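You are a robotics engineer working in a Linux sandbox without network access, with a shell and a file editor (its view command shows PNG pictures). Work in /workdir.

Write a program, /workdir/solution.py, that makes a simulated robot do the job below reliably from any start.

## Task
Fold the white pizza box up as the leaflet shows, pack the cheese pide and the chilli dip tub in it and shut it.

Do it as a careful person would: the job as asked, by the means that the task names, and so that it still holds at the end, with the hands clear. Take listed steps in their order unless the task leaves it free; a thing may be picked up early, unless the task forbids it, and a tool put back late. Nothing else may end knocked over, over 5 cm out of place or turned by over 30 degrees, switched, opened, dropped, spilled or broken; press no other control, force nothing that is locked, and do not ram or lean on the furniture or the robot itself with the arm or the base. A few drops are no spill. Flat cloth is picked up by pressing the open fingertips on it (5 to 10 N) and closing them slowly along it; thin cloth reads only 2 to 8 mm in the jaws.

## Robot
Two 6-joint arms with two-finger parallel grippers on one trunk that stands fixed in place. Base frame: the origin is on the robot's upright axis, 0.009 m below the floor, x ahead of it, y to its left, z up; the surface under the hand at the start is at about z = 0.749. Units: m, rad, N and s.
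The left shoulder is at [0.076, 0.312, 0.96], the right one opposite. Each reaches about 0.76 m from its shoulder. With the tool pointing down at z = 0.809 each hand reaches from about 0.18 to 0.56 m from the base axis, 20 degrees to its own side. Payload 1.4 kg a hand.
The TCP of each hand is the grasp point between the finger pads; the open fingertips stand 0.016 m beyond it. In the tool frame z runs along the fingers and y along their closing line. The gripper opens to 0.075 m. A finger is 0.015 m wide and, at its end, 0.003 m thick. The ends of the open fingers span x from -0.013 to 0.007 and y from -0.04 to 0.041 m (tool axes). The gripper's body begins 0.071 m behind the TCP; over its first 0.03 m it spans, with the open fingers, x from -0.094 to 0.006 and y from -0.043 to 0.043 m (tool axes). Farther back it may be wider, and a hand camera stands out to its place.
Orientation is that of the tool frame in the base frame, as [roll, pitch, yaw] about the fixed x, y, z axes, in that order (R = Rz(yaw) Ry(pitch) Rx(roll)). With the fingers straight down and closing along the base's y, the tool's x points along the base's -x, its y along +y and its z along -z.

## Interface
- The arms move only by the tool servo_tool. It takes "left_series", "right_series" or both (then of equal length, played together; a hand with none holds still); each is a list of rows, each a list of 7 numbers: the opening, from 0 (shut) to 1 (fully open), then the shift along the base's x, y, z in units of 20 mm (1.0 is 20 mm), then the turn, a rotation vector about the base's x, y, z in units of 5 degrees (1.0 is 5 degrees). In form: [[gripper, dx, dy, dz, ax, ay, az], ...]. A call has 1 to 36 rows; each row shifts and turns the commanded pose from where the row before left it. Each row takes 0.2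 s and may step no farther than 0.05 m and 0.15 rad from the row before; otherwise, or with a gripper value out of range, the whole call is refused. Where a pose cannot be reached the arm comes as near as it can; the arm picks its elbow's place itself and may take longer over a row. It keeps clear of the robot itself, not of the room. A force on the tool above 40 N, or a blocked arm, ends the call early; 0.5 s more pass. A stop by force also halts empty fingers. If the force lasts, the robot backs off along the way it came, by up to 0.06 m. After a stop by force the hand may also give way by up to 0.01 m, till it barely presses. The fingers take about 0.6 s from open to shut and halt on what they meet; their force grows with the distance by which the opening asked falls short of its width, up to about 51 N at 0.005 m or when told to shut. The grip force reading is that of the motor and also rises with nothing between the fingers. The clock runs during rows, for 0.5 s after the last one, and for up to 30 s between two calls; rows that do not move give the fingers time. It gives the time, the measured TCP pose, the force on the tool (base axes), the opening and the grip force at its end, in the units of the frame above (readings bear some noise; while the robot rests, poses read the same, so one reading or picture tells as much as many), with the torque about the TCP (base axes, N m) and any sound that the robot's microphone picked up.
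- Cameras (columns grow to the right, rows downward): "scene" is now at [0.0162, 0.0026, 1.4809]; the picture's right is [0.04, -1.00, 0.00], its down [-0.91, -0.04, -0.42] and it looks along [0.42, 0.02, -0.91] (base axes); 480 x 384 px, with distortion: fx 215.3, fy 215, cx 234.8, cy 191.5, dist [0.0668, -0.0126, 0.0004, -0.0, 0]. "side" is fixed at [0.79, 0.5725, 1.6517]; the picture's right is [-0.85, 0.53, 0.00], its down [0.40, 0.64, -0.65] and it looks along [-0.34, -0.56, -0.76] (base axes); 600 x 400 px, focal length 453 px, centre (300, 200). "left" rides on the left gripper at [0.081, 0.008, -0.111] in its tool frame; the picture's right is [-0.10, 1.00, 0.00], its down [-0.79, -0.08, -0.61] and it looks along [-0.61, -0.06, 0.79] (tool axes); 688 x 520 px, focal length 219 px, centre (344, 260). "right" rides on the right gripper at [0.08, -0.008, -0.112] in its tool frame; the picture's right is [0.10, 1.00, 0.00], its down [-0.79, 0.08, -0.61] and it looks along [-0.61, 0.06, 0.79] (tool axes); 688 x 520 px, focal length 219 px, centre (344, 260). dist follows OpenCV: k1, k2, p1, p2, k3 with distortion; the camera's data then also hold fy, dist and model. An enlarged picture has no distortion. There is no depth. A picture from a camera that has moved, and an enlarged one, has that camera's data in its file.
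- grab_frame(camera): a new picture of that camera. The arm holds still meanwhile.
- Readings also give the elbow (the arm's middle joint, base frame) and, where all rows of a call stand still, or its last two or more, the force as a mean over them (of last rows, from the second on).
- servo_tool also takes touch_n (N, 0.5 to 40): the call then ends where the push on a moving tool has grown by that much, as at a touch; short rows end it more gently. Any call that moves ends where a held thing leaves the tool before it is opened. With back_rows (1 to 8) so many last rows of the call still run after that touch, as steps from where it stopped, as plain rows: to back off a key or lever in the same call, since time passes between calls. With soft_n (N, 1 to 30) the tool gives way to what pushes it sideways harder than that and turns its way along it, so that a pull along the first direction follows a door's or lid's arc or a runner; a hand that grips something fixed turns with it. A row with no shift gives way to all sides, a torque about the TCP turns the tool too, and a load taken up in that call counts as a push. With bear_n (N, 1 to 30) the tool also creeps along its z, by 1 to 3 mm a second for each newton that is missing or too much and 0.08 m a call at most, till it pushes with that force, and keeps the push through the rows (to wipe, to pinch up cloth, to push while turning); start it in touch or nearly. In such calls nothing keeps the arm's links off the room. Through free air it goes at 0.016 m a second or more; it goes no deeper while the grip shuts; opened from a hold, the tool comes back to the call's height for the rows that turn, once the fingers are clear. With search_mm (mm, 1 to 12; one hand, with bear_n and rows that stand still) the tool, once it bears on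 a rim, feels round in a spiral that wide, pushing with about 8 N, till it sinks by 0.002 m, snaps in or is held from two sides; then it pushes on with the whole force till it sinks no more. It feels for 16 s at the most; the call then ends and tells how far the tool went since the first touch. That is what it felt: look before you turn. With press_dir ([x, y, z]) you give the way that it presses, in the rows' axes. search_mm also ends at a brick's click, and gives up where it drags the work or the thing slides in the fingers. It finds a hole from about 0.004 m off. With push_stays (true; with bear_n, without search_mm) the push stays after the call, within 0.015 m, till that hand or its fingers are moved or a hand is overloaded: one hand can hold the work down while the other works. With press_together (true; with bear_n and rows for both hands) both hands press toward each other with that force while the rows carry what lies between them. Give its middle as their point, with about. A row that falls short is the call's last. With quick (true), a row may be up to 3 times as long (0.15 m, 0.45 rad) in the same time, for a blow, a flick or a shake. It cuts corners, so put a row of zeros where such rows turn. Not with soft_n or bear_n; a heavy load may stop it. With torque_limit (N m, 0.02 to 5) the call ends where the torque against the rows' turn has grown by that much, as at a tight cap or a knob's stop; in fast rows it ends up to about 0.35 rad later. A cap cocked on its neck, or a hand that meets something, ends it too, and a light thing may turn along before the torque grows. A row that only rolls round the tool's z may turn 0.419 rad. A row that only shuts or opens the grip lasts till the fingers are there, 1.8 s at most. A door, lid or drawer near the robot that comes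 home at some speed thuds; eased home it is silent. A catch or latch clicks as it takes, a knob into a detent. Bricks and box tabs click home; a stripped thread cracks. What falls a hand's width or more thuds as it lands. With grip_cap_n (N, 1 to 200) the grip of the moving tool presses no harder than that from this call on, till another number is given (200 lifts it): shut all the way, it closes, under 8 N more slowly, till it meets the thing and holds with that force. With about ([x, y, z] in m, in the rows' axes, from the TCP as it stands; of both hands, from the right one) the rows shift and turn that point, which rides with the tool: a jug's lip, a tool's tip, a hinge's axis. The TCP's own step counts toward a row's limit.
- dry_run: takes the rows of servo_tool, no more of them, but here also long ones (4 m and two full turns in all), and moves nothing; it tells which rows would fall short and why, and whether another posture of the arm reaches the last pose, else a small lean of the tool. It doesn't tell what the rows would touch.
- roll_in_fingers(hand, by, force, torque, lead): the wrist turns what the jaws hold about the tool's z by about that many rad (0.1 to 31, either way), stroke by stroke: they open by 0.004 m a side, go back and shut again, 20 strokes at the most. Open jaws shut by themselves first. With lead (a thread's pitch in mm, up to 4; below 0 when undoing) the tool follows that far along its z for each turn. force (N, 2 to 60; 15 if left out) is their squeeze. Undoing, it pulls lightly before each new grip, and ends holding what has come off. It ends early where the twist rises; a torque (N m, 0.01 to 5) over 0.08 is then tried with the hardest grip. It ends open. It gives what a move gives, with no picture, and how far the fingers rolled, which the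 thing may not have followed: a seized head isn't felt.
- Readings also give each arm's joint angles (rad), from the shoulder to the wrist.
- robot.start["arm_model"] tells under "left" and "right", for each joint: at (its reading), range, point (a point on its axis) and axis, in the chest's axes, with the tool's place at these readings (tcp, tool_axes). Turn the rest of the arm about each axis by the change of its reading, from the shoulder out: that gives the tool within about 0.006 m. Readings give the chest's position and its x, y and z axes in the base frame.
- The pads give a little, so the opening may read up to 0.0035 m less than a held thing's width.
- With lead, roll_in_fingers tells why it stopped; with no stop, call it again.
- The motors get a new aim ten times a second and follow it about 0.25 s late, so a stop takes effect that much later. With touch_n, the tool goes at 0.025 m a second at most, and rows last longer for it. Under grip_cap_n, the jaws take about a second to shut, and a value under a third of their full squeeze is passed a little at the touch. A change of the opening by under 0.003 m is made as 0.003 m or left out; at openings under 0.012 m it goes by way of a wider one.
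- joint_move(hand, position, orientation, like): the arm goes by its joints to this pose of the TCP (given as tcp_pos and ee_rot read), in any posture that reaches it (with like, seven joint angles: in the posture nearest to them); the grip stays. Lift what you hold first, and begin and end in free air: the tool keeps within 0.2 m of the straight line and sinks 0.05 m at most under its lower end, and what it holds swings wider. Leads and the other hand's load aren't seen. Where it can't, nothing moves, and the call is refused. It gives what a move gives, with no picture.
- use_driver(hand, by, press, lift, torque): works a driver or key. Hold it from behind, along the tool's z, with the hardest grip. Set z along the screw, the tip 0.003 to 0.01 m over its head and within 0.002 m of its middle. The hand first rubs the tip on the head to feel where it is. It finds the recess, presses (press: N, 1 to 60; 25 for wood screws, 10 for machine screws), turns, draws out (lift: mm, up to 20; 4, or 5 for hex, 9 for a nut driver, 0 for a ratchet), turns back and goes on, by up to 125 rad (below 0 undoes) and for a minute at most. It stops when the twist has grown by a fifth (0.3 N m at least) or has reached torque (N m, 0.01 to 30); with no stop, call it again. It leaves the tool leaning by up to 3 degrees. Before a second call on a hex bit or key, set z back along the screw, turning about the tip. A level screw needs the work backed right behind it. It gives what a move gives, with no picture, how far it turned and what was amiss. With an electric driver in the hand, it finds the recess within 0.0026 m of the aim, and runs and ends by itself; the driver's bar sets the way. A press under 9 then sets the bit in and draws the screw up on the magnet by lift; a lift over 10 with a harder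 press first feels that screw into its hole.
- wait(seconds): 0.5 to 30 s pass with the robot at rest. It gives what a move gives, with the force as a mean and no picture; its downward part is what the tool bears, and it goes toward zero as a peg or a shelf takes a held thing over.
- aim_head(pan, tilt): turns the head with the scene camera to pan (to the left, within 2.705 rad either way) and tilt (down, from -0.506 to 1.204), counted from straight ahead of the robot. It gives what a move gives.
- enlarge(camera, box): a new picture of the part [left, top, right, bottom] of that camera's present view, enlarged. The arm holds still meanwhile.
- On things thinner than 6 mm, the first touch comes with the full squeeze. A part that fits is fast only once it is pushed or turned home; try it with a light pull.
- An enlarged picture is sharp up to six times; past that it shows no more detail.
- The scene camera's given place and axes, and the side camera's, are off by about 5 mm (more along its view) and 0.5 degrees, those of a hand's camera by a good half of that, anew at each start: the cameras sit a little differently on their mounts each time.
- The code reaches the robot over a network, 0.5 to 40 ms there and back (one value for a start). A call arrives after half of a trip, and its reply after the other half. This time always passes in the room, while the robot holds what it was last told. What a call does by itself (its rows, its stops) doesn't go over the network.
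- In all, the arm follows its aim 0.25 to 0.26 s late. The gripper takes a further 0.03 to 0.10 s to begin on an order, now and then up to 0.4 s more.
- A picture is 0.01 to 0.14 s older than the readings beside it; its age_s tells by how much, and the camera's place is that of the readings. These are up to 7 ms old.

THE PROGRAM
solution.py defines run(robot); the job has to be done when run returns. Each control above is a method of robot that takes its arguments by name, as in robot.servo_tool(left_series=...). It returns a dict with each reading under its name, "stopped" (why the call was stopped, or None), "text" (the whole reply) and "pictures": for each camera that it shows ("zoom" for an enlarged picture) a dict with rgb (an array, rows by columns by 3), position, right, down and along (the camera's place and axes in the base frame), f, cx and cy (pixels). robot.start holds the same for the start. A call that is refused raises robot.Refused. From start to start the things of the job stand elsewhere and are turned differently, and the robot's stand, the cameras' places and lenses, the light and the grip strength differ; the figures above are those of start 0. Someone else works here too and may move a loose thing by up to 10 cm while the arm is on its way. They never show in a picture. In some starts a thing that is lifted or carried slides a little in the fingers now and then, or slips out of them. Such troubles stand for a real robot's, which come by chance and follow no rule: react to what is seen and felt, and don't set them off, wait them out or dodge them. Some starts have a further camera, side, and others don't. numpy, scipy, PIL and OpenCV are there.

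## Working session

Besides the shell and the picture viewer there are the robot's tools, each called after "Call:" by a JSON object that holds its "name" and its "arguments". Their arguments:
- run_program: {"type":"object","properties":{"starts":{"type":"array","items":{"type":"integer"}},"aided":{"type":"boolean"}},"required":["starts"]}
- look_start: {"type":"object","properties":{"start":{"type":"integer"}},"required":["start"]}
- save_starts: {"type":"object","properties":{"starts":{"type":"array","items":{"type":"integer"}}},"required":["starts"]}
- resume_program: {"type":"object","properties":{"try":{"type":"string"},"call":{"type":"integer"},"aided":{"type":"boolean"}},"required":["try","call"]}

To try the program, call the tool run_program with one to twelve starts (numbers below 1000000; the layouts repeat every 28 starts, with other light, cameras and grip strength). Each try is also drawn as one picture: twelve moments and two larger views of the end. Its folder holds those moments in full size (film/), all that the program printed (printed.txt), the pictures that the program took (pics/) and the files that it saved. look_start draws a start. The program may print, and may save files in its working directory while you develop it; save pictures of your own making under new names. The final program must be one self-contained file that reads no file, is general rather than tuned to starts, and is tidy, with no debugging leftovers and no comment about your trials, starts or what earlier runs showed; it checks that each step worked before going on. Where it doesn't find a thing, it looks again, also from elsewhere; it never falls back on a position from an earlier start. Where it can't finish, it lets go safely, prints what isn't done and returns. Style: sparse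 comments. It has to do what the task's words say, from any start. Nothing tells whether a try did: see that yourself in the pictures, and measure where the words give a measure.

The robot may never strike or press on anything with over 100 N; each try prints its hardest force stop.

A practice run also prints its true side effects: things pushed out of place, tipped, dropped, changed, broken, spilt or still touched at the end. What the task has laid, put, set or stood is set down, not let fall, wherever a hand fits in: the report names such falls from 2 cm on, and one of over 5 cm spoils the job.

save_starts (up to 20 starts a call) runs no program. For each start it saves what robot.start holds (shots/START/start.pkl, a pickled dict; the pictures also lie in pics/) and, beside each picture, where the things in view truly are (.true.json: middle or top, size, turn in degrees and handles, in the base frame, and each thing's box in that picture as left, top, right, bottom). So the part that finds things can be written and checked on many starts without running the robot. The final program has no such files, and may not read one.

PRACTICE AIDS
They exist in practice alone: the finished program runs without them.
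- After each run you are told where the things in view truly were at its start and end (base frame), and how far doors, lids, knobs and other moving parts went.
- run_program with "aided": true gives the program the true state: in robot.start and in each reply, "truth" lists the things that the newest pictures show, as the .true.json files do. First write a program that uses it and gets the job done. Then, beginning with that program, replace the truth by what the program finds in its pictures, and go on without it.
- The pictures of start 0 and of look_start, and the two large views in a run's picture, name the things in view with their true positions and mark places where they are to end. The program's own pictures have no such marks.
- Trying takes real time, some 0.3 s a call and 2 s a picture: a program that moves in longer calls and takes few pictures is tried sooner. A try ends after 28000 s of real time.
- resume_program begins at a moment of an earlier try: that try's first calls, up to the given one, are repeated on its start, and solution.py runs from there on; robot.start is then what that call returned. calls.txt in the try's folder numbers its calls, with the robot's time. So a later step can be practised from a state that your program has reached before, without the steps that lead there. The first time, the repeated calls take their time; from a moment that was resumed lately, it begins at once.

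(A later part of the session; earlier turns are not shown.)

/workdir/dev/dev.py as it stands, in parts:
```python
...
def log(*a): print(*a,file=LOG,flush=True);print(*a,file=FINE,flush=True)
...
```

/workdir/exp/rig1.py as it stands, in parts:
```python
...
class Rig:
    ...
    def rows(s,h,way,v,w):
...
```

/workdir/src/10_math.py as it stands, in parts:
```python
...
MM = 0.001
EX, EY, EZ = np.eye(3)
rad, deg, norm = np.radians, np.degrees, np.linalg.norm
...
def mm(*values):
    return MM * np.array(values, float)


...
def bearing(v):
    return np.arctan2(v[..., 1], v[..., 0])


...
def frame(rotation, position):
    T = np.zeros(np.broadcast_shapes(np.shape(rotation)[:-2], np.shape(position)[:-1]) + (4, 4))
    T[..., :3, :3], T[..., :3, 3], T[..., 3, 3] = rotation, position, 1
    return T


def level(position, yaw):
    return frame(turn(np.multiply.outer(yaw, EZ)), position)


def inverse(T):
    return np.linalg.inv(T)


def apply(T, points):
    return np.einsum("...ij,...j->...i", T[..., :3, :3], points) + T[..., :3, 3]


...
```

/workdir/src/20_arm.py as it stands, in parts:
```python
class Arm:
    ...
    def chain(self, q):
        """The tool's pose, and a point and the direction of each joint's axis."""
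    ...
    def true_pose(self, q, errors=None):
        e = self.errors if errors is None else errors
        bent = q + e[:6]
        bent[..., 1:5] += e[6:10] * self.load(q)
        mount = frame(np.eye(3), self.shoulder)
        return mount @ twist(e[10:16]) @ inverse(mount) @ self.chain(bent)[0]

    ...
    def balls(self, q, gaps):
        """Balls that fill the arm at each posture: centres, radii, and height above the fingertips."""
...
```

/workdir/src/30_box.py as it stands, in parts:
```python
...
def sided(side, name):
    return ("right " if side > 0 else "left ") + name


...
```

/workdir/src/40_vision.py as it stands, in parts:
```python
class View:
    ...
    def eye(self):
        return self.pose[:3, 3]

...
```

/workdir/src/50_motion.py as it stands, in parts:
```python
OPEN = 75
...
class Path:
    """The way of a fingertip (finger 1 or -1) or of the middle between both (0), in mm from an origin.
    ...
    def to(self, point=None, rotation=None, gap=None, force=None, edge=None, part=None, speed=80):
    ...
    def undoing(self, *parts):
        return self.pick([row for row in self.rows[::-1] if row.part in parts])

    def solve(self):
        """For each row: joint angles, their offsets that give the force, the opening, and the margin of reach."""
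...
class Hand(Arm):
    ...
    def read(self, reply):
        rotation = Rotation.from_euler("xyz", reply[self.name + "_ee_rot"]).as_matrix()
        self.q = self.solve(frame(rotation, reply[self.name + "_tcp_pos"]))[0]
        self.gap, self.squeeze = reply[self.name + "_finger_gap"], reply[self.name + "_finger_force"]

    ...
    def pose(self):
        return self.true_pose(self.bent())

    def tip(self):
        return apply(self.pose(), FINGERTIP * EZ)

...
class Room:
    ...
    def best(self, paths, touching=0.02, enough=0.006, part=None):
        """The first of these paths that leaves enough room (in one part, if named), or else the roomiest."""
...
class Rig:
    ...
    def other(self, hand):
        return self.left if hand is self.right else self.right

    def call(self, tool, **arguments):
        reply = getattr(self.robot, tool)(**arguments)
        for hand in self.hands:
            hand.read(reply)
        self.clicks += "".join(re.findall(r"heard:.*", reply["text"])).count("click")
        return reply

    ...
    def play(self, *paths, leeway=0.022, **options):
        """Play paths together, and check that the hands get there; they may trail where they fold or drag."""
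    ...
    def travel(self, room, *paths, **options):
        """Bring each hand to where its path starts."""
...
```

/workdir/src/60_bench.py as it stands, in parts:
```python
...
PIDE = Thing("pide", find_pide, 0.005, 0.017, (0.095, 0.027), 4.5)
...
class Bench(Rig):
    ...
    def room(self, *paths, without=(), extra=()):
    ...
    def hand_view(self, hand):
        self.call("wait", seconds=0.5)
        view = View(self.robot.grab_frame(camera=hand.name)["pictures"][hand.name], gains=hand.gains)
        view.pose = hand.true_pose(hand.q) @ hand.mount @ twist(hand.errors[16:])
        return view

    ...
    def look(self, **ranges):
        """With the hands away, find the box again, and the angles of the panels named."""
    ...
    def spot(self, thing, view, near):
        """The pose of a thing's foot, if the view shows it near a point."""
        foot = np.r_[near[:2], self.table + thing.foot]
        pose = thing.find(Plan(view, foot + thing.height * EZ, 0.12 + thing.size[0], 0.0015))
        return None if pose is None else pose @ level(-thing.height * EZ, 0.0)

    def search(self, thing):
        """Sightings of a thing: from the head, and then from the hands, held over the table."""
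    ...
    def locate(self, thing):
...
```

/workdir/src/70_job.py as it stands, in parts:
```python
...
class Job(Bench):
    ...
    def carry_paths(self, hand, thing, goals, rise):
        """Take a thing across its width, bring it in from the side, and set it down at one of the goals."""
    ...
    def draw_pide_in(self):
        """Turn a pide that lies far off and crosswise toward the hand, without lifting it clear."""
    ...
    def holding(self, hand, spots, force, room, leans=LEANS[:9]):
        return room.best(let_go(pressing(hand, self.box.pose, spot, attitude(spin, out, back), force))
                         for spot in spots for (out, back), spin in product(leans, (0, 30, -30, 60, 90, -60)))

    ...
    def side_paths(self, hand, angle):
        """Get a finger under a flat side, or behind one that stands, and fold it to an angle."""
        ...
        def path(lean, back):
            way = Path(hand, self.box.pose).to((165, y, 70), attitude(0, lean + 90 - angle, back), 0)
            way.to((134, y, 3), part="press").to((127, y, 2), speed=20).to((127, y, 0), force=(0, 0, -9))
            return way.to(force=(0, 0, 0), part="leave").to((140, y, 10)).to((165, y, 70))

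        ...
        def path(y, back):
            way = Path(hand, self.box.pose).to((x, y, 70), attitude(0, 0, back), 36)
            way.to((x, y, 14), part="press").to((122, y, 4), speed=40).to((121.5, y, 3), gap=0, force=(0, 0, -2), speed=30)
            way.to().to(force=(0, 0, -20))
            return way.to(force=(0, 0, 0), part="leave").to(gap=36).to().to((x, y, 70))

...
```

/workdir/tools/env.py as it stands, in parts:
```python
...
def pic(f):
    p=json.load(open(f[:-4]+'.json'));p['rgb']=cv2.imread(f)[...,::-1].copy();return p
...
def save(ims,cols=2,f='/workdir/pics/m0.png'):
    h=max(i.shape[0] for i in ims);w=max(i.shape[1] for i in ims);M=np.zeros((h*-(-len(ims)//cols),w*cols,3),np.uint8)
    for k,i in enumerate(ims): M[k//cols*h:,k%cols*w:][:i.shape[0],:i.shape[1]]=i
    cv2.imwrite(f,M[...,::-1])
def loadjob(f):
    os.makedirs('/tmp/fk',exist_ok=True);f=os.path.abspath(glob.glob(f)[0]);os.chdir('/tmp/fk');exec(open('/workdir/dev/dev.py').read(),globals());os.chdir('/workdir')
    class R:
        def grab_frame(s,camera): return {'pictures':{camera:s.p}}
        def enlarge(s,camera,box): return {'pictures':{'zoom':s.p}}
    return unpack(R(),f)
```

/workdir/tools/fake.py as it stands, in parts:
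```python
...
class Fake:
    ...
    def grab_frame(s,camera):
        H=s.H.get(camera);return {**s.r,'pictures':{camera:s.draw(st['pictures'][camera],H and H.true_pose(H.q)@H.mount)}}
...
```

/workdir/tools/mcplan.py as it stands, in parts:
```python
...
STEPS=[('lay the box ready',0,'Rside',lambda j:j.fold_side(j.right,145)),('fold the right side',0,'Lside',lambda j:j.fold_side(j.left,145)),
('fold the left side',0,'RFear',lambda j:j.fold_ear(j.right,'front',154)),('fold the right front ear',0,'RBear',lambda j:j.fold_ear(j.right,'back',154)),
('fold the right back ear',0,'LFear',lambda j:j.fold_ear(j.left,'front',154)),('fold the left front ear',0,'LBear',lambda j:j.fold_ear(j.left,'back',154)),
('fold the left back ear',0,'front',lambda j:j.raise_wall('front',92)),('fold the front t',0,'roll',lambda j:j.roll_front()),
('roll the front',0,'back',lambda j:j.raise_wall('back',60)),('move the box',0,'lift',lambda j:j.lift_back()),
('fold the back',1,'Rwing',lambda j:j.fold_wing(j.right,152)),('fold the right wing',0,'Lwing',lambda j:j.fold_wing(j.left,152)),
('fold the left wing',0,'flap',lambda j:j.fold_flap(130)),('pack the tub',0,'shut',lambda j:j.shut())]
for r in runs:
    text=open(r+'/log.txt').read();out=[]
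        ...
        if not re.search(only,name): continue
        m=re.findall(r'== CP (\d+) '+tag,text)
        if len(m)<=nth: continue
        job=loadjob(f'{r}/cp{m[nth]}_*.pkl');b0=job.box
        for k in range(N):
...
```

Call:
{"name": "run_program", "arguments": {"starts": [311,322,324,328], "aided": true}}

```text
start 311: the program ran to its end; ended at 1074 s after 475 calls; force stops 0; side effects: none; picture: runs/090_start311/film.png
truly, at the start (base frame, m): white pizza box middle [0.435, 0.117, 0.746], turned 86.0 degrees; cheese pide middle [0.277, 0.417, 0.761], turned 29.0 degrees; white pizza box inside top [0.434, 0.117, 0.747], turned 86.0 degrees; chilli dip tub middle [0.423, -0.166, 0.76], turned 81.0 degrees; white pizza box left lid wing middle [0.241, -0.006, 0.746], turned to 0.0 degrees (shut 90.0, open 0.0); white pizza box right back ear middle [0.351, 0.266, 0.746], turned to 0.0 degrees (shut 90.0, open 0.0); white pizza box left back ear middle [0.333, -0.021, 0.746], turned to 0.0 degrees (shut 90.0, open 0.0); white pizza box right lid wing middle [0.258, 0.262, 0.746], turned to 0.0 degrees (shut 90.0, open 0.0); white pizza box back wall middle [0.341, 0.122, 0.746], turned to -0.0 degrees (shut 90.0, open 0.0); white pizza box lid middle [0.252, 0.128, 0.746], turned to 0.0 degrees (shut 90.0, open 0.0); white pizza box right side middle [0.444, 0.261, 0.746], turned to 0.0 degrees (shut 90.0, open 0.0); white pizza box left side middle [0.426, -0.027, 0.746], turned to 0.0 degrees (shut 90.0, open 0.0); white pizza box lid flap middle [0.168, 0.133, 0.746], turned to 0.0 degrees (shut 90.0, open 0.0); pide board middle [0.277, 0.417, 0.747], turned -59.0 degrees; white pizza box right front ear middle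 [0.541, 0.255, 0.746], turned to -0.0 degrees (shut 90.0, open 0.0); white pizza box front wall middle [0.529, 0.111, 0.746], turned to -0.0 degrees (shut 90.0, open 0.0)
truly, at the end (base frame, m): white pizza box middle [0.379, -0.01, 0.746], turned -93.0 degrees; cheese pide middle [0.369, -0.005, 0.758], turned -100.0 degrees; white pizza box inside top [0.381, -0.01, 0.747], turned -93.0 degrees; chilli dip tub middle [0.403, -0.078, 0.763], turned 69.0 degrees; pide board middle [0.278, 0.417, 0.747], turned -59.0 degrees; white pizza box right side middle [0.373, -0.131, 0.768], turned to 90.0 degrees (shut 90.0, open 0.0)
truly, parts that move: white pizza box left lid wing turns from 90 (shut) to 0 (open) degrees: 0 at the start, 0 to 148.9 on the way, 88.5 at the end; white pizza box right back ear turns from 90 (shut) to 0 (open) degrees: 0 at the start, -30.9 to 156.8 on the way, 89.4 at the end; white pizza box left back ear turns from 90 (shut) to 0 (open) degrees: 0 at the start, -31.5 to 148 on the way, 86.8 at the end; white pizza box right lid wing turns from 90 (shut) to 0 (open) degrees: 0 at the start, 0 to 150.4 on the way, 89.4 at the end; white pizza box back wall turns from 90 (shut) to 0 (open) degrees: -0 at the start, -0.9 to 90.5 on the way, 88.5 at the end; white pizza box lid turns from 90 (shut) to 0 (open) degrees: 0 at the start, -0.9 to 94.4 on the way, 94.4 at the end; white pizza box right side turns from 90 (shut) to 0 (open) degrees: 0 at the start, 0 to 147.3 on the way, 90 at the end; white pizza box left side turns from 90 (shut) to 0 (open) degrees: 0 at the start, 0 to 147.4 on the way, 89.6 at the end

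start 322: the program ran to its end; ended at 1053 s after 465 calls; force stops 0; side effects: none; picture: runs/090_start322/film.png
truly, at the start (base frame, m): white pizza box middle [0.499, 0.091, 0.734], turned 115.0 degrees; cheese pide middle [0.469, 0.42, 0.749], turned -165.0 degrees; white pizza box inside top [0.498, 0.09, 0.735], turned 115.0 degrees; chilli dip tub middle [0.342, -0.26, 0.748], turned -60.0 degrees; white pizza box lid flap middle [0.257, -0.024, 0.734], turned to 0.0 degrees (shut 90.0, open 0.0); white pizza box lid middle [0.334, 0.012, 0.734], turned to 0.0 degrees (shut 90.0, open 0.0); white pizza box left lid wing middle [0.389, -0.11, 0.734], turned to 0.0 degrees (shut 90.0, open 0.0); white pizza box right lid wing middle [0.274, 0.132, 0.734], turned to 0.0 degrees (shut 90.0, open 0.0); white pizza box right back ear middle [0.353, 0.18, 0.734], turned to 0.0 degrees (shut 90.0, open 0.0); white pizza box back wall middle [0.414, 0.05, 0.734], turned to -0.0 degrees (shut 90.0, open 0.0); white pizza box left back ear middle [0.477, -0.079, 0.734], turned to 0.0 degrees (shut 90.0, open 0.0); white pizza box right side middle [0.438, 0.221, 0.734], turned to 0.0 degrees (shut 90.0, open 0.0); white pizza box left side middle [0.561, -0.04, 0.734], turned to 0.0 degrees (shut 90.0, open 0.0); white pizza box right front ear middle [0.525, 0.262, 0.734], turned to -0.0 degrees (shut 90.0, open 0.0); white pizza box front wall middle [0.585, 0.131, 0.734], turned to -0.0 degrees (shut 90.0, open 0.0); pide board middle [0.469, 0.42, 0.735], turned 107.0 degrees
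truly, at the end (base frame, m): white pizza box middle [0.383, -0.001, 0.734], turned -93.0 degrees; cheese pide middle [0.379, 0.011, 0.746], turned 81.0 degrees; white pizza box inside top [0.385, -0.001, 0.735], turned -93.0 degrees; chilli dip tub middle [0.414, -0.072, 0.751], turned -62.0 degrees; pide board middle [0.469, 0.42, 0.735], turned 107.0 degrees
truly, parts that move: white pizza box lid flap turns from 90 (shut) to 0 (open) degrees: 0 at the start, -9.1 to 128 on the way, 84.1 at the end; white pizza box lid turns from 90 (shut) to 0 (open) degrees: 0 at the start, -1 to 95.5 on the way, 95.5 at the end; white pizza box left lid wing turns from 90 (shut) to 0 (open) degrees: 0 at the start, 0 to 147.4 on the way, 87.7 at the end; white pizza box right lid wing turns from 90 (shut) to 0 (open) degrees: 0 at the start, 0 to 147.3 on the way, 87.9 at the end; white pizza box right back ear turns from 90 (shut) to 0 (open) degrees: 0 at the start, -25.8 to 148 on the way, 89.4 at the end; white pizza box back wall turns from 90 (shut) to 0 (open) degrees: -0 at the start, -0.9 to 90 on the way, 87.5 at the end; white pizza box left back ear turns from 90 (shut) to 0 (open) degrees: 0 at the start, -73.9 to 151 on the way, 89.1 at the end; white pizza box right side turns from 90 (shut) to 0 (open) degrees: 0 at the start, 0 to 145.3 on the way, 90.9 at the end

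start 324: the program ran to its end; ended at 1153 s after 498 calls; force stops 0; side effects: none; picture: runs/090_start324/film.png
truly, at the start (base frame, m): white pizza box middle [0.383, 0.071, 0.745], turned 105.0 degrees; cheese pide middle [0.424, 0.549, 0.76], turned -39.0 degrees; white pizza box inside top [0.381, 0.071, 0.746], turned 105.0 degrees; chilli dip tub middle [0.374, -0.157, 0.759], turned -125.0 degrees; white pizza box left lid wing middle [0.238, -0.106, 0.745], turned to 0.0 degrees (shut 90.0, open 0.0); white pizza box lid middle [0.206, 0.024, 0.745], turned to -0.0 degrees (shut 90.0, open 0.0); white pizza box left back ear middle [0.329, -0.092, 0.745], turned to 0.0 degrees (shut 90.0, open 0.0); white pizza box back wall middle [0.292, 0.047, 0.745], turned to -0.0 degrees (shut 90.0, open 0.0); white pizza box right back ear middle [0.256, 0.186, 0.745], turned to 0.0 degrees (shut 90.0, open 0.0); white pizza box right side middle [0.346, 0.21, 0.745], turned to 0.0 degrees (shut 90.0, open 0.0); white pizza box lid flap middle [0.124, 0.002, 0.745], turned to -0.0 degrees (shut 90.0, open 0.0); white pizza box left side middle [0.42, -0.068, 0.745], turned to 0.0 degrees (shut 90.0, open 0.0); white pizza box right front ear middle [0.44, 0.235, 0.745], turned to 0.0 degrees (shut 90.0, open 0.0); white pizza box right lid wing middle [0.169, 0.153, 0.745], turned to 0.0 degrees (shut 90.0, open 0.0); white pizza box front wall middle [0.474, 0.095, 0.745], turned to -0.0 degrees (shut 90.0, open 0.0); white pizza box left front ear middle [0.514, -0.043, 0.745], turned to -0.0 degrees (shut 90.0, open 0.0)
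truly, at the end (base frame, m): white pizza box middle [0.375, 0.012, 0.745], turned -92.0 degrees; cheese pide middle [0.374, 0.023, 0.757], turned -99.0 degrees; white pizza box inside top [0.377, 0.012, 0.746], turned -92.0 degrees; chilli dip tub middle [0.407, -0.059, 0.762], turned -156.0 degrees; pide board middle [0.424, 0.549, 0.746], turned -127.0 degrees
truly, parts that move: white pizza box left lid wing turns from 90 (shut) to 0 (open) degrees: 0 at the start, 0 to 147.4 on the way, 87.6 at the end; white pizza box lid turns from 90 (shut) to 0 (open) degrees: -0 at the start, -1 to 94.4 on the way, 94.4 at the end; white pizza box left back ear turns from 90 (shut) to 0 (open) degrees: 0 at the start, -25.4 to 153.2 on the way, 89.9 at the end; white pizza box back wall turns from 90 (shut) to 0 (open) degrees: -0 at the start, -1 to 90.4 on the way, 88.4 at the end; white pizza box right back ear turns from 90 (shut) to 0 (open) degrees: 0 at the start, -35.7 to 158.5 on the way, 89.4 at the end; white pizza box right side turns from 90 (shut) to 0 (open) degrees: 0 at the start, 0 to 148.5 on the way, 89.7 at the end; white pizza box lid flap turns from 90 (shut) to 0 (open) degrees: -0 at the start, -10 to 127.5 on the way, 85.2 at the end; white pizza box left side turns from 90 (shut) to 0 (open) degrees: 0 at the start, 0 to 145.3 on the way, 89.6 at the end
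Trouble (fold the left side): the arm stopped short: out of reach

start 328: the program ran to its end; ended at 1052 s after 464 calls; force stops 0; side effects: none; picture: runs/090_start328/film.png
truly, at the start (base frame, m): white pizza box middle [0.525, 0.017, 0.738], turned 71.0 degrees; cheese pide middle [0.669, 0.385, 0.754], turned 71.0 degrees; white pizza box inside top [0.523, 0.017, 0.74], turned 71.0 degrees; chilli dip tub middle [0.523, -0.296, 0.753], turned 176.0 degrees; white pizza box right lid wing middle [0.394, 0.205, 0.738], turned to 0.0 degrees (shut 90.0, open 0.0)
truly, at the end (base frame, m): white pizza box middle [0.376, -0.01, 0.738], turned -94.0 degrees; cheese pide middle [0.374, -0.005, 0.751], turned -101.0 degrees; white pizza box inside top [0.378, -0.01, 0.74], turned -94.0 degrees; chilli dip tub middle [0.405, -0.083, 0.756], turned 171.0 degrees
truly, parts that move: white pizza box right lid wing turns from 90 (shut) to 0 (open) degrees: 0 at the start, 0 to 147.3 on the way, 87.7 at the end; white pizza box lid turns from 90 (shut) to 0 (open) degrees: 0 at the start, -1.3 to 94.9 on the way, 94.9 at the end; white pizza box back wall turns from 90 (shut) to 0 (open) degrees: -0 at the start, -0.8 to 88.6 on the way, 88 at the end; white pizza box right back ear turns from 90 (shut) to 0 (open) degrees: 0 at the start, -27.9 to 153.9 on the way, 89.4 at the end; white pizza box lid flap turns from 90 (shut) to 0 (open) degrees: 0 at the start, -16.5 to 128.8 on the way, 84.7 at the end; white pizza box right side turns from 90 (shut) to 0 (open) degrees: 0 at the start, 0 to 146.6 on the way, 90.1 at the end; white pizza box left lid wing turns from 90 (shut) to 0 (open) degrees: 0 at the start, 0 to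 149.3 on the way, 88.7 at the end; white pizza box left back ear turns from 90 (shut) to 0 (open) degrees: 0 at the start, -27.9 to 148.1 on the way, 86.8 at the end
Trouble (pack the pide): the pide is not in the fingers
```

```bash
cd /workdir; ls runs | tail -5; grep -h "ear path" runs/090_*/log.txt | tr '\n' ';'; echo; grep -n -B8 -A14 "ERROR" runs/090_start324/log.txt | cut -c1-330; echo ------; grep -n -B26 -A26 "ERROR" runs/090_start328/log.txt | cut -c1-300
```

```text
089_start330
090_start311
090_start322
090_start324
090_start328
   ear path 9 12;   ear path 0 138;   ear path 0 50;   ear path 0 50;   ear path 9 12;   ear path 0 74;   ear path 1 12;   ear path 0 38;   ear path 0 12;   ear path 0 204;   ear path 0 20;   ear path 0 50;   ear path 0 12;   ear path 0 30;   ear path 0 20;   ear path 0 44;   ear path 13 0;   ear path 8 12;   ear path 0 11;   ear path 0 138;   ear path 0 38;   ear path 0 50;   ear path 0 204;   ear path 1 11;
105-    plan right 7 #408
106-    plan right 12 #0
107-    sight left 403 401 1.1
108-     l.down (172 -7 0) e(1 3 7) F(-1 0 -4) r.press (131 -12 2) e(4 -2 2) F(-2 0 -11) 
109-     l.under (153 -11 9) e(-1 -1 2) F(-1 0 0)  LS=1 box+[ 4 -4  8  0  4]
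110-     r.leave (167 -13 66) e(2 -3 -4) F(1 0 2) 
111-     r.press (59 -31 7) e(-1 -1 4) F(0 0 -27)  LS=20 box+[ 0  0 -8  0 -4]
112-   !! 196 left hand out of reach, approached as far as the arm can: row 1 (row 1: the arm would meet the other arm; short by 0.004 m and 0.017 rad)
113:ERROR Failed('the arm stopped short: out of reach') [('fold_side', 1406), ('follow', 855), ('send', 820)]
114-   !! 197 right hand out of reach, approached as far as the arm can: row 1 (row 1: the arm would meet the other arm; short by 0.028 m and 0.087 rad)
115-   look 206 358/442 [ 378. -129.] -77 [  0. -11.] RS=88/78 LS=81/83?
116-== CP 206 fold the left side t 352 real 365
117-    plan right 3 #0
118-    plan left 12 #12
119-   ear path 0 12
120-    sight right 301 300 2.4
121-     r.down (135 -109 27) e(-1 3 2) F(1 -1 -1) l.press (25 -2 6) e(-5 -2 3) F(0 0 -16)  RS=78 LS=82 LF=-9 LB=-9 box+[  -8 -130    0   17    0]
122-     r.grip (136 -109 27) e(0 3 1) F(0 0 -1) g2  RS=87
123-     r.fold (88 -43 33) e(3 -1 5) F(-3 4 -5) g3  RS=81 RF=122
124-     r.ease (80 -79 30) e(2 0 2) F(-1 0 -2)  RF=71
125-     r.leave (94 -77 67) e(-2 -2 -2) F(1 0 1) 
126-     l.leave (32 -1 64) e(2 -1 -6) F(1 0 1) 
127-   look 218 410/442 [ 378. -129.] -77 [  0. -11.] RS=82/82 RF=72/71 LS=81/82?
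------
271-    plan left 44 #0
272-    sight left 143 140 3.8
273-     l.down (1 -66 30) e(1 2 2) F(0 0 0) 
274-     l.grip (2 -69 27) e(2 -1 -1) F(0 0 0) g9  inner=93
275-     l.slide (4 -81 27) e(0 4 -1) F(0 -1 1) g9  box+[-11   3   1   0   0]
276-     l.leave (7 -85 67) e(3 -1 -6) F(0 0 3)  rim=87
277-   look 386 236/294 [374.  -1.] -90 [-3.  9.] front=90/89? rim=90/87? inner=90/92? back=29/34? lid=17/12? flap=76/77? RS=89/90? RF=92/90? RB=91/90? RW=86/88? LS=89/89? LF=91/90? LB=87/87? LW=90/89?
278-== CP 386 move the box within reach t 884 real 1039
279-   look 387 243/294 [375.  -2.] -90 [-2.  8.] front=90/89? rim=90/87? inner=90/92? back=29/34? lid=17/12? flap=76/77? RS=89/90? RF=92/90? RB=91/90? RW=86/88? LS=89/89? LF=91/90? LB=87/87? LW=90/89?
280-   found pide [662. 392.] 69 [-8.  7.] 71.0 0
281-    plan left 4 #106
282-   found pide [658. 386.] 69 [-11.   1.] 71.0 0
283-     l.down (663 391 760) e(1 -1 4) F(0 0 -1) 
284-     l.grip (665 393 760) e(3 1 11) F(1 0 -2) g54 
285-     l.lift (664 391 759) e(3 -1 -2) F(0 0 0) g50 
286-     l.carry (638 388 756) e(-3 -1 -6) F(-1 0 1) g50 
287-     l.lower (645 389 755) e(3 0 9) F(1 0 -2) g50 
288-     l.leave (631 387 813) e(-1 -1 -9) F(-1 0 2) 
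289-   found pide [652. 396.] 30 [-8.  7.] 30.0 0
290-    plan left 8 #44
291-   found pide [651. 393.] 30 [-9.  4.] 30.0 0
292-     l.down (652 395 752) e(0 -1 3) F(0 0 -1) g73 
293-     l.grip (654 395 752) e(2 -1 2) F(-1 0 0) g50 
294-     l.lift (648 396 751) e(-4 0 -10) F(-2 -1 2) g50 
295-   !! 410 stopped in row 6 (left hand): the held thing left the tool; the commanded pose is now the measured one
296-     l.carry (369 8 829) e(-2 1 1) F(0 0 -1) 
297:ERROR Failed('the pide is not in the fingers') [('pack', 1334), ('carry', 1282)]
298-   look 414 235/294 [375.  -1.] -90 [-2.  9.] front=90/89? rim=90/87? inner=90/92? back=29/34? lid=17/12? flap=76/76? RS=89/90? RF=92/90? RB=91/90? RW=86/88? LS=89/89? LF=91/90? LB=87/87? LW=90/89?
299-AGAIN pack the pide
300-   look 415 243/294 [375.  -2.] -90 [-2.  8.] front=90/89? rim=90/87? inner=90/92? back=29/34? lid=17/12? flap=76/76? RS=89/90? RF=92/90? RB=91/90? RW=86/88? LS=89/89? LF=91/90? LB=87/87? LW=90/89?
301-   found pide [633. 388.] 30 [-7.  7.] 29.0 0
302-    plan left 8 #44
303-   found pide [632. 385.] 30 [-8.  4.] 29.0 0
304-     l.down (632 386 752) e(-1 -2 2) F(1 0 -1) 
305-     l.grip (634 386 751) e(1 -2 1) F(0 0 -1) g47 
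306-     l.lift (630 384 751) e(-3 -4 -10) F(-1 0 1) g47 
307-     l.carry (369 12 825) e(-1 5 -3) F(0 -1 0) g47 
308-     l.lower (372 9 748) e(1 2 4) F(0 -2 -2) g47 
309-     l.leave (370 16 815) e(-2 1 -4) F(0 0 2) 
310-   look 429 247/294 [374.  -2.] -90 [-2.  8.] front=90/89? rim=90/87? inner=90/92? back=29/34? lid=17/12? flap=76/76? RS=89/90? RF=92/90? RB=91/90? RW=86/88? LS=89/89? LF=91/90? LB=87/87? LW=90/89?
311-   found pide [368.   2.] 82 [-6.  8.] -97.0 0
312-== CP 431 pack the pide t 973 real 1127
313-   look 432 251/294 [374.  -2.] -90 [-2.  8.] front=90/89? rim=90/87? inner=90/92? back=29/34? lid=17/12? flap=76/76? RS=89/90? RF=92/90? RB=91/90? RW=86/88? LS=89/89? LF=91/90? LB=87/87? LW=90/89?
314-   found tub [ 520. -287.] 0 [-3.  9.] 176.0 0
315-    plan right 6 #35
316-   found tub [ 520. -287.] 0 [-3.  9.] 176.0 0
317-     r.down (516 -287 753) e(-4 0 1) F(0 0 0) 
318-     r.grip (519 -287 753) e(-1 0 1) F(0 0 -1) g47 
319-     r.lift (515 -286 757) e(-5 0 -8) F(0 0 2) g47 
320-     r.carry (402 -74 834) e(-2 -2 -1) F(0 0 0) g47 
321-     r.lower (405 -73 758) e(1 -1 5) F(1 0 -3) g47 
322-     r.leave (400 -73 822) e(-2 -1 -5) F(0 0 2) 
323-   look 446 249/294 [374.  -2.] -90 [-2.  8.] front=90/89? rim=90/87? inner=90/92? back=29/34? lid=17/12? flap=76/76? RS=89/90? RF=92/90? RB=91/90? RW=86/88? LS=89/89? LF=91/90? LB=87/87? LW=90/89?
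```

```bash
cd /workdir && grep -l "meet the other arm" runs/*/log.txt | tr '\n' ' '; echo; cat > tools/mcarms.py <<'E'
src=open('tools/mcplan.py').read();exec(src[:src.index('for r in runs:')])
runs=(sorted(glob.glob('runs/090_start*'))+sorted(glob.glob('runs/08[46]_start*')))[part::2]
def both(path):
    q,push,g,_=path.solve();h=path.hand;q=np.r_[q,q+push];c,r,_=h.balls(q,np.r_[g,g])
    return c,apply((h.chain(q)[0]@inverse(h.true_pose(q)))[:,None],c),r
def gap(a,ra,b,rb):
    return min((cKDTree(a[:,ra==s].reshape(-1,3)).query(b,distance_upper_bound=0.15)[0]-rb-s).min() for s in np.unique(ra))
for r in runs:
    text=open(r+'/log.txt').read();out=[]
    for tag,nth,name,act in STEPS:
        m=re.findall(r'== CP (\d+) '+tag,text)
        if len(m)<=nth or name in('front','back'): continue
        job=loadjob(f'{r}/cp{m[nth]}_*.pkl')
        if 'side' in name:
            hand=job.right if name[0]=='R' else job.left
            w=job.room(without=[sided(hand.side,'side')]).best(job.side_paths(hand,145))
            P=[w,job.holding(job.other(hand),[(x,y) for x in (10,35,60) for y in (0,-30,30)],24,job.room(w))]
        else:
            try: act(job)
            except Planned as e: P=list(e.args[0])
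            except Failed: out.append(name+' FAIL');continue
        if 'wing' in name or name=='flap': P[0]=P[0]['grip']
        A,B=both(P[0]),both(P[1])
        out.append(f'{name} {gap(A[0],A[2],B[0],B[2])*1000:.0f}/{gap(A[1],A[2],B[1],B[2])*1000:.0f}')
    print(r[5:8],r[14:],' '.join(out),flush=True)
E
export OMP_NUM_THREADS=1; (timeout 570 python3 tools/mcarms.py 0 . 1 > /tmp/o0 2>&1 &  timeout 570 python3 tools/mcarms.py 1 . 1 > /tmp/o1 2>&1; wait); cat /tmp/o0 /tmp/o1
```

```text
runs/011_start19/log.txt runs/012_start13/log.txt runs/027_start25/log.txt runs/090_start324/log.txt 
090 311 Rside 20/9 Lside 19/12 RFear 57/49 RBear 43/33 LFear 38/26 LBear 30/27 roll 59/48 lift 80/61 Rwing 38/28 Lwing 24/24 flap 71/78 shut 37/30
090 324 Rside 25/18 Lside 21/-4 RFear 61/37 RBear 32/30 LFear 45/32 LBear 30/11 roll 60/36 lift 87/57 Rwing 24/18 Lwing 21/3 flap 86/64 shut 37/39
084 201 Rside 20/18 Lside 21/18 RFear 34/31 RBear 33/32 LFear 31/33 LBear 34/30 roll 59/60 lift 67/73 Rwing 38/38 Lwing 38/37 flap 86/83 shut 37/36
084 203 Rside 25/16 Lside 18/9 RFear 32/21 RBear 33/24 LFear 30/30 LBear 35/24 roll 60/50 lift 71/69 Rwing 31/24 Lwing 38/31 flap 86/75 shut 37/37
084 205 Rside 21/8 Lside 21/10 RFear 43/41 RBear 43/30 LFear 43/29 LBear 35/24 roll 60/48 lift 67/64 Rwing 21/16 Lwing 38/33 flap 86/83 shut 37/32
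084 207 Rside 19/18 Lside 22/22 RFear 31/33 RBear 32/29 LFear 39/37 LBear 35/37 roll 60/59 lift 68/71 Rwing 38/39 Lwing 24/26 flap 86/89 shut 37/33
084 209 Rside 24/19 Lside 19/12 RFear 31/21 RBear 34/22 LFear 32/25 LBear 30/21 roll 57/51 lift 80/76 Rwing 24/25 Lwing 24/25 flap 86/81 shut 37/37
084 37 Rside 21/9 Lside 21/10 RFear 36/29 RBear 35/22 LFear 44/30 LBear 36/25 roll 60/50 lift 73/72 Rwing 38/26 Lwing 38/33 flap 86/83 shut 37/32
086 211 Rside 26/21 Lside 22/17 RFear 31/26 RBear 32/26 LFear 31/32 LBear 33/27 roll 60/57 lift 80/82 Rwing 31/28 Lwing 31/30 flap 70/65 shut 37/36
086 224 Rside 19/10 Lside 20/10 RFear 32/25 RBear 32/23 LFear 32/29 LBear 34/25 roll 60/53 lift 80/70 Rwing 38/32 Lwing 31/27 flap 71/64 shut 37/35
086 226 Rside 20/2 Lside 20/8 RFear 32/31 RBear 33/16 LFear 30/17 LBear 31/22 roll 59/45 lift 80/72 Rwing 22/6 Lwing 38/29 flap 71/70 shut 37/27
086 228 Rside 23/16 Lside 17/4 RFear 57/56 RBear 32/25 LFear 31/22 LBear 45/39 roll 60/53 lift 86/90 Rwing 38/34 Lwing 38/33 flap 86/84 shut 37/28
086 253 Rside 20/21 Lside 24/27 RFear 43/49 RBear 35/36 LFear 44/47 LBear 38/41 roll 58/58 lift 80/84 Rwing 21/19 Lwing 31/35 flap 86/91 shut 37/35
086 255 Rside 19/11 Lside 22/16 RFear 31/21 RBear 31/17 LFear 38/24 LBear 33/31 roll 60/49 lift 80/61 Rwing 38/29 Lwing 31/30 flap 71/77 shut 37/30
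090 322 Rside 20/22 Lside 18/28 RFear 41/51 RBear 33/31 LFear 37/36 LBear 36/45 roll 57/57 lift 66/78 Rwing 22/10 Lwing 24/33 flap 71/55 shut 37/30
090 328 Rside 20/22 Lside 22/27 RFear 35/41 RBear 33/28 LFear 41/39 LBear 34/37 roll 59/61 lift 54/60 Rwing 38/36 Lwing 24/32 flap 70/62 shut 37/32
084 202 Rside 19/9 Lside 20/7 RFear 32/21 RBear 31/24 LFear 32/31 LBear 35/23 roll 59/49 lift 67/61 Rwing 38/32 Lwing 38/32 flap 71/57 shut 37/36
084 204 Rside 21/15 Lside 21/19 RFear 32/39 RBear 33/27 LFear 31/30 LBear 33/36 roll 60/58 lift 80/84 Rwing 38/37 Lwing 38/37 flap 71/80 shut 37/31
084 206 Rside 26/16 Lside 19/14 RFear 47/41 RBear 36/24 LFear 33/33 LBear 32/27 roll 58/53 lift 58/51 Rwing 38/32 Lwing 38/38 flap 86/85 shut 37/36
084 208 Rside 33/27 Lside 18/7 RFear 47/38 RBear 32/28 LFear 35/28 LBear 38/31 roll 58/51 lift 67/67 Rwing 38/36 Lwing 38/30 flap 86/78 shut 37/33
084 210 Rside 20/21 Lside 18/27 RFear 36/46 RBear 32/31 LFear 33/25 LBear 30/44 roll 56/55 lift 66/77 Rwing 21/9 Lwing 30/40 flap 86/75 shut 37/30
084 48 Rside 22/19 Lside 23/28 RFear 31/37 RBear 32/27 LFear 31/29 LBear 37/39 roll 59/59 lift 69/86 Rwing 38/36 Lwing 24/30 flap 71/80 shut 37/31
086 223 Rside 20/8 Lside 20/12 RFear 31/38 RBear 32/22 LFear 41/31 LBear 33/26 roll 60/52 lift 70/78 Rwing 38/32 Lwing 38/34 flap 70/77 shut 37/26
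086 225 Rside 20/22 Lside 19/24 RFear 32/36 RBear 33/34 LFear 34/32 LBear 36/39 roll 59/59 lift 67/72 Rwing 31/33 Lwing 31/35 flap 70/77 shut 37/36
086 227 Rside 21/9 Lside 17/8 RFear 31/26 RBear 31/17 LFear 40/28 LBear 32/30 roll 60/49 lift 80/83 Rwing 38/29 Lwing 31/30 flap 86/71 shut 37/31
086 252 Rside 19/9 Lside 20/10 RFear 40/31 RBear 34/24 LFear 29/23 LBear 33/24 roll 60/53 lift 80/76 Rwing 38/32 Lwing 31/27 flap 86/79 shut 37/35
086 254 Rside 20/2 Lside 19/7 RFear 31/28 RBear 33/16 LFear 30/18 LBear 32/23 roll 60/46 lift 80/72 Rwing 38/29 Lwing 38/30 flap 86/83 shut 37/27
086 256 Rside 19/10 Lside 16/4 RFear 51/50 RBear 31/23 LFear 33/23 LBear 30/28 roll 59/52 lift 80/85 Rwing 38/35 Lwing 31/27 flap 86/80 shut 37/30
```

```bash
cd /workdir && python3 - <<'E'
import glob,re
for r in sorted(glob.glob('runs/08[346]_start*')+glob.glob('runs/090_start*')):
    L=open(r+'/log.txt').read().split('\n');out=[];thing=None
    for l in L:
        m=re.search(r'found (\w+) (\[.*?\])',l)
        if m: thing=m[1];at=m[2]
        if 'CP' in l: thing=None
        if thing=='pide':
            m=re.search(r'\.(grip|carry) \(.*?\) e\((.*?)\) F\(.*?\)( g\d+)?',l)
            if m: out.append((f"z{m[2].split()[2]}" if m[1]=='grip' else '')+(m[3] or ' lost').replace(' g',':'))
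    print(r[14:],''.join(out),end=' | ')
E
echo; grep -h "held thing left" runs/0[6-9]*/log.txt | wc -l; grep -l "pide is not in the fingers" runs/*/printed.txt | tr '\n' ' '; echo; grep -l "tub is not in the fingers" runs/*/printed.txt | tr '\n' ' '; echo; grep -B9 -A3 "tub is not in the" runs/086_start253/log.txt | cut -c1-200; sed -n 66,92p runs/088_start311/calls.txt | awk '{printf "%s:%s:%s ", $1,$2,substr($4,1,4)}'; ls runs/088_start311/pics | grep png | sed -n 27,36p | tr '\n' ' '; ls runs/090_start328/pics | grep png | tail -24 | tr '\n' ' '
```

```text
33 z4:50:50 | 34 z-1:49:49 | 35 z3:48:48 | 36 z0:49:48 | 37  | 38 z1:49:49 | 39 z1:48:48 | 41 z1:49:48 | 47 z0:48:48 | 48 z10:56:50z1:49:49 | 50 z2:49:49 | 54 z0:51:51 | 201 z1:49:47z6 lostz1:49:49 | 202 z0:49:49 | 203 z2:48:49 | 204 z1:51:51 | 205 z0:48:47 | 206 z3:50:47 | 207 z2:48:48 | 208 z-2:48:48 | 209 z-2:49:48 | 210 z2:48:48 | 37 z1:48:48 | 48 z13:62:50z4:49:49 | 211 z1:47:47 | 223 z0:48:48 | 224 z1:48:48 | 225 z1:49:49 | 226 z1:49:48 | 227 z0:48:48 | 228 z0:49:49 | 252 z-2:48:48 | 253 z-1:47:47 | 254 z0:49:49 | 255 z2:49:49 | 256 z1:49:48 | 311 z1:48:48 | 322 z1:48:48 | 324 z3:48:48 | 328 z11:54:50z2:50 lostz1:47:47 | 
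11
runs/067_start20/printed.txt runs/068_start20/printed.txt runs/090_start328/printed.txt 
runs/086_start253/printed.txt runs/088_start311/printed.txt 
    plan right 108 #0
    sight right 315 316 1.9
== CP 66 find the box with the hands t 103 real 92
   found tub [ 292. -130.] 0 [-3.  1.] -69.0 0
    plan right 15 #0
   found tub [ 291. -129.] 0 [-4.  2.] -69.0 0
     r.down (293 -131 754) e(1 0 2) F(0 0 -1) 
     r.grip (292 -131 753) e(0 -1 1) F(0 0 -1) 
     r.lift (290 -133 761) e(-2 -2 -2) F(0 0 2) 
ERROR Failed('the tub is not in the fingers') [('place_blank', 1215), ('clear_tub', 1306), ('carry', 1279)]
   look 78 491/491 [421. 103.] -81 [-5.  1.]
AGAIN lay the box ready
   found tub [ 366. -190.] 0 [-5.  1.] -70.0 0
66:107.2:serv 67:107.2:grab 68:107.3:enla 69:112.0:serv 70:113.1:wait 71:113.1:grab 72:115.1:serv 73:119.1:serv 74:121.2:wait 75:122.1:serv 76:124.0:serv 77:125.0:serv 78:129.2:serv 79:129.2:enla 80:129.4:grab 81:129.5:enla 82:134.4:serv 83:135.4:wait 84:135.5:grab 85:137.5:serv 86:139.9:serv 87:142.0:wait 88:142.9:serv 89:146.3:serv 90:147.8:serv 91:150.4:serv 92:153.6:serv 084_scene.png 085_zoom.png 089_right.png 099_zoom.png 100_scene.png 101_zoom.png 104_right.png 118_right.png 126_zoom.png 127_scene.png 437_zoom.png 438_scene.png 439_zoom.png 442_left.png 451_scene.png 452_zoom.png 455_left.png 464_zoom.png 465_zoom.png 466_scene.png 467_zoom.png 470_left.png 479_zoom.png 480_scene.png 481_zoom.png 482_zoom.png 483_scene.png 484_zoom.png 487_right.png 496_zoom.png 497_scene.png 498_zoom.png 501_left.png 514_zoom.png 
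```

```bash
cd /workdir && cat > /tmp/a.py <<'E'
exec(open('tools/env.py').read())
ims=[]
for f in ('090_start328/pics/452_zoom','090_start328/pics/455_left','090_start328/pics/467_zoom','088_start311/pics/084_scene','088_start311/pics/089_right','088_start311/pics/100_scene'):
    ims.append(cv2.resize(pic('runs/'+f+'.png')['rgb'],(400,310)))
save(ims,3)
E
python3 /tmp/a.py; grep -A24 -m1 "found pide" runs/084_start201/log.txt | cut -c1-110; grep -A19 -m1 "found pide" runs/084_start48/log.txt | cut -c1-100
```

```text
   found pide [464. 402.] 178 [ 4. -3.] -3.0 0
    plan left 7 #4
   found pide [466. 402.] 176 [ 6. -3.] -3.0 0
     l.down (465 404 754) e(1 2 4) F(0 0 -1) 
     l.grip (463 402 751) e(-1 1 1) F(0 0 0) g49 
     l.lift (461 402 755) e(-3 0 -7) F(0 0 3) g49 
     l.carry (367 10 826) e(-2 2 -2) F(0 0 1) g47 
     l.lower (368 9 757) e(-1 0 12) F(1 0 -4) g47 
     l.grip (468 402 757) e(4 0 6) F(0 0 -2) 
ERROR Failed('the pide does not go down') [('pack', 1331), ('carry', 1281)]
   look 413 231/294 [373.   1.] -90 [5. 1.] front=90/89? rim=90/87? inner=90/92? back=31/36? lid=17/12? flap=7
AGAIN pack the pide
   look 414 246/294 [373.   0.] -90 [5. 0.] front=90/89? rim=90/87? inner=90/92? back=31/36? lid=17/12? flap=7
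   found pide [467. 402.] 178 [ 4. -2.] -3.0 0
    plan left 7 #4
   found pide [468. 402.] 176 [ 6. -2.] -3.0 0
     l.down (469 405 754) e(2 3 4) F(0 0 -1) 
     l.grip (467 405 752) e(0 3 1) F(0 0 0) g49 
     l.lift (463 403 754) e(-4 2 -9) F(0 0 3) g49 
     l.carry (368 11 827) e(-1 2 -1) F(0 0 1) g49 
     l.lower (369 8 755) e(0 0 10) F(1 0 -4) g49 
     l.leave (368 11 815) e(-1 2 -6) F(0 0 2) 
   look 428 235/294 [373.   1.] -90 [5. 1.] front=90/89? rim=90/87? inner=90/92? back=31/36? lid=17/12? flap=7
   found pide [364.   7.] 84 [ 0. -0.] -95.0 0
== CP 430 pack the pide t 959 real 1171
   found pide [664. 384.] 69 [-5. -1.] 71.0 0
    plan left 8 #106
   found pide [663. 381.] 69 [-6. -4.] 71.0 0
     l.down (666 385 759) e(2 1 6) F(0 0 -1) 
     l.grip (669 386 758) e(5 2 13) F(1 0 -2) g62 
     l.lift (668 386 758) e(4 2 1) F(-1 -1 1) g50 
     l.carry (641 383 753) e(-3 1 -5) F(0 0 1) g50 
     l.lower (648 383 753) e(4 2 11) F(2 0 -3) g50 
     l.leave (633 380 810) e(-2 0 -8) F(-1 0 2) 
   found pide [654. 391.] 30 [-5.  0.] 30.0 0
    plan left 8 #44
   found pide [650. 388.] 30 [-8. -3.] 30.0 0
     l.down (654 392 749) e(0 1 3) F(0 0 -1) g73 
     l.grip (655 393 749) e(1 2 4) F(0 0 -1) g49 
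     l.lift (651 392 749) e(-2 1 -9) F(-1 0 2) g49 
     l.carry (369 16 821) e(-2 7 -3) F(0 -1 0) g49 
     l.lower (372 15 746) e(0 6 5) F(0 -2 -4) g49 
     l.leave (372 21 812) e(-1 4 -4) F(0 0 1)  box+[ 2 -2  0  0  0]
   look 414 236/294 [378.  -1.] -90 [3. 0.] front=90/89? rim=90/88? inner=90/91? back=31/33? lid=17/
   found pide [370.   7.] 84 [-4.  0.] -96.0 0
```

View /workdir/pics/m0.png

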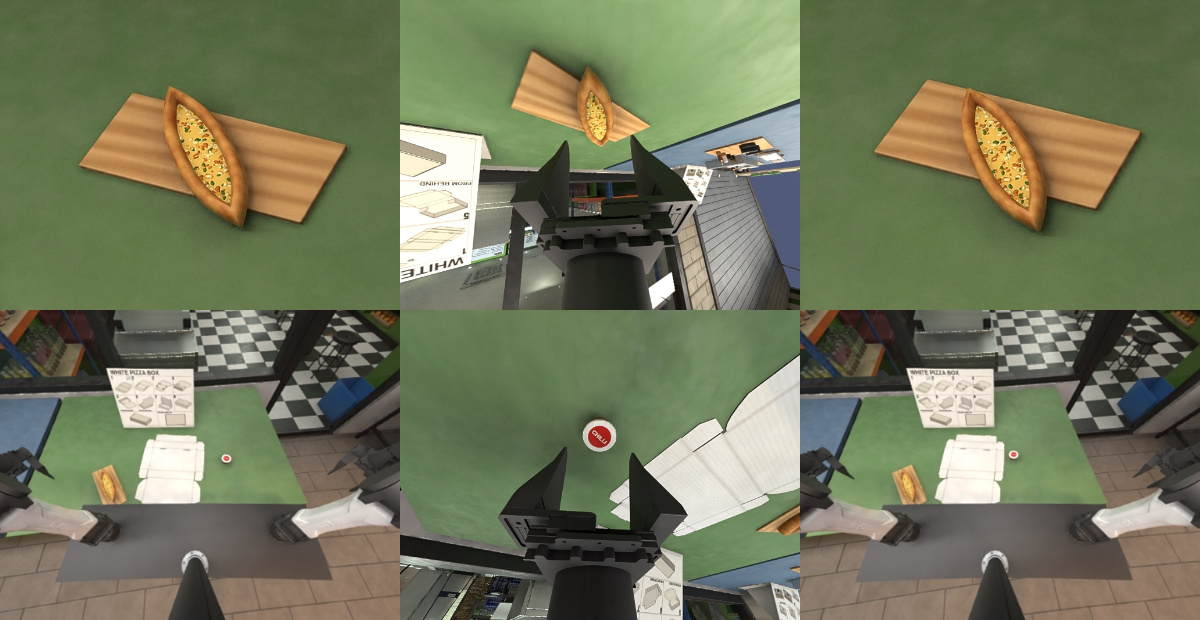

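```bash
cd /workdir && grep -m4 "found tub" runs/090_start311/log.txt; for r in 067 068; do grep -m1 -B6 "pide is not in" runs/${r}_start20/log.txt | cut -c1-130; done; grep -h -B1 "held thing left" runs/0[78]*/log.txt | cut -c1-70 | head -20
tools/build <<'E'
FROM='090_start328/cp386'
def script(job,resumed):
    job.look();job.locate(PIDE);job.draw_pide_in()
    home=job.places[PIDE].copy();hand=job.left
    goals=[job.box.pose@level(mm(-8,y,3),rad(yaw)) for y in (-12,-4) for yaw in (173,-7)]
    for dx,dz in ((0,0),(0,0),(5,0),(10,0),(15,0),(20,0),(-5,0),(0,3),(8,3),(0,-3),(8,6),(-10,0)):
        job.locate(PIDE)
        path=job.room(without=['pide']).best(job.carry_paths(hand,PIDE,goals,80),touching=0.034,enough=0.003)
        job.travel(job.room(),path);exp=job.places[PIDE]
        seen=job.spot(PIDE,job.hand_view(hand),exp[:3,3]);u=exp[:3,0]*np.sign(exp[0,0])
        P=level(seen[:3,3]+MM*dx*u+MM*dz*EZ,bearing(exp[:3,0]))
        pick=Path(hand,P@inverse(exp),side=1,rows=path.rows)
        job.play(pick['down']);job.play(pick['grip'],grip_cap_n=4.5);job.call('wait',seconds=1.5);g0,s0=hand.gap,hand.squeeze
        def rel():
            job.robot.grab_frame(camera='left');t=job.robot.T['cheese pide'];d=(np.array(t['centre'])-hand.tip())*1000
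            return f"along {d@u:.0f} z {d[2]:.0f} h {t['centre'][2]*1000:.0f} tilt {t['tilt']} g{hand.gap*1000:.1f} s{hand.squeeze}"
        a=rel();up=pick['lift'].rows+pick['carry'].rows[:8]
        job.play(pick.pick(up));b=rel()
        print(dx,dz,'#',path.number,'|',a,'|',b)
        put=Path(hand,frame(np.eye(3),(home-exp)[:3,3])@P@inverse(exp),side=1,rows=path.rows)
        job.play(put.pick(up[::-1]+path['grip'].rows[-1:]).to(gap=OPEN).to().to());job.play(put.undoing('down','start'))
E
```

```text
   found tub [ 420. -162.] 0 [-3.  5.] 81.0 0
   found tub [ 419. -160.] 0 [-4.  6.] 81.0 0
   found tub [ 452. -304.] 0 [-3.  7.] 51.0 0
   found tub [ 452. -304.] 0 [-3.  7.] 51.0 0
   found pide [646. 380.] 79 [-23.  -6.] 71.0 0
     l.down (646 382 745) e(-1 -4 0) F(0 0 0)  back=38 LW=86 box+[-5  6 -3  2 -1]
     l.grip (651 381 747) e(4 -4 3) F(-1 0 0) g44 
     l.lift (646 381 747) e(-1 -4 -12) F(-2 0 3) g42 
   !! 413 stopped in row 3 (left hand): the held thing left the tool; the commanded pose is now the measured one
     l.carry (363 5 825) e(2 0 2) F(0 -1 -1)  RB=89
ERROR Failed('the pide is not in the fingers') [('pack', 1290), ('carry', 1250)]
   found pide [664. 376.] 69 [ -5. -10.] 71.0 0
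     l.down (674 380 755) e(9 -3 18) F(1 0 -3) 
     l.grip (678 381 753) e(12 -2 16) F(-1 0 -2) g46 
     l.lift (674 378 753) e(8 -5 1) F(-3 0 2) g45 
   !! 406 stopped in row 3 (left hand): the held thing left the tool; the commanded pose is now the measured one
     l.carry (365 5 816) e(0 1 1) F(0 0 -1) 
ERROR Failed('the pide is not in the fingers') [('pack', 1290), ('carry', 1250)]
grip 0 6.8 0.0069 right 35.2 0.009
   !! 360 stopped in row 2 (left hand): the held thing left the tool; 
--
     l.tip (21 -38 52) e(1 -1 13) F(-4 5 -10)  front=60
   !! 301 stopped in row 1 (left hand): the held thing left the tool; 
   !! 303 stopped in row 1 (left hand): the held thing left the tool; 
     l.fold (33 -62 16) e(13 -21 -4) F(-3 3 -4)  front=54 rim=37 inner
   !! 306 stopped in row 2 (left hand): the held thing left the tool; 
--
     l.grip (123 -34 21) e(1 0 1) F(0 0 -1) g2  box+[-1  2  0  0 -1]
   !! 293 stopped in row 8 (left hand): the held thing left the tool; 
```

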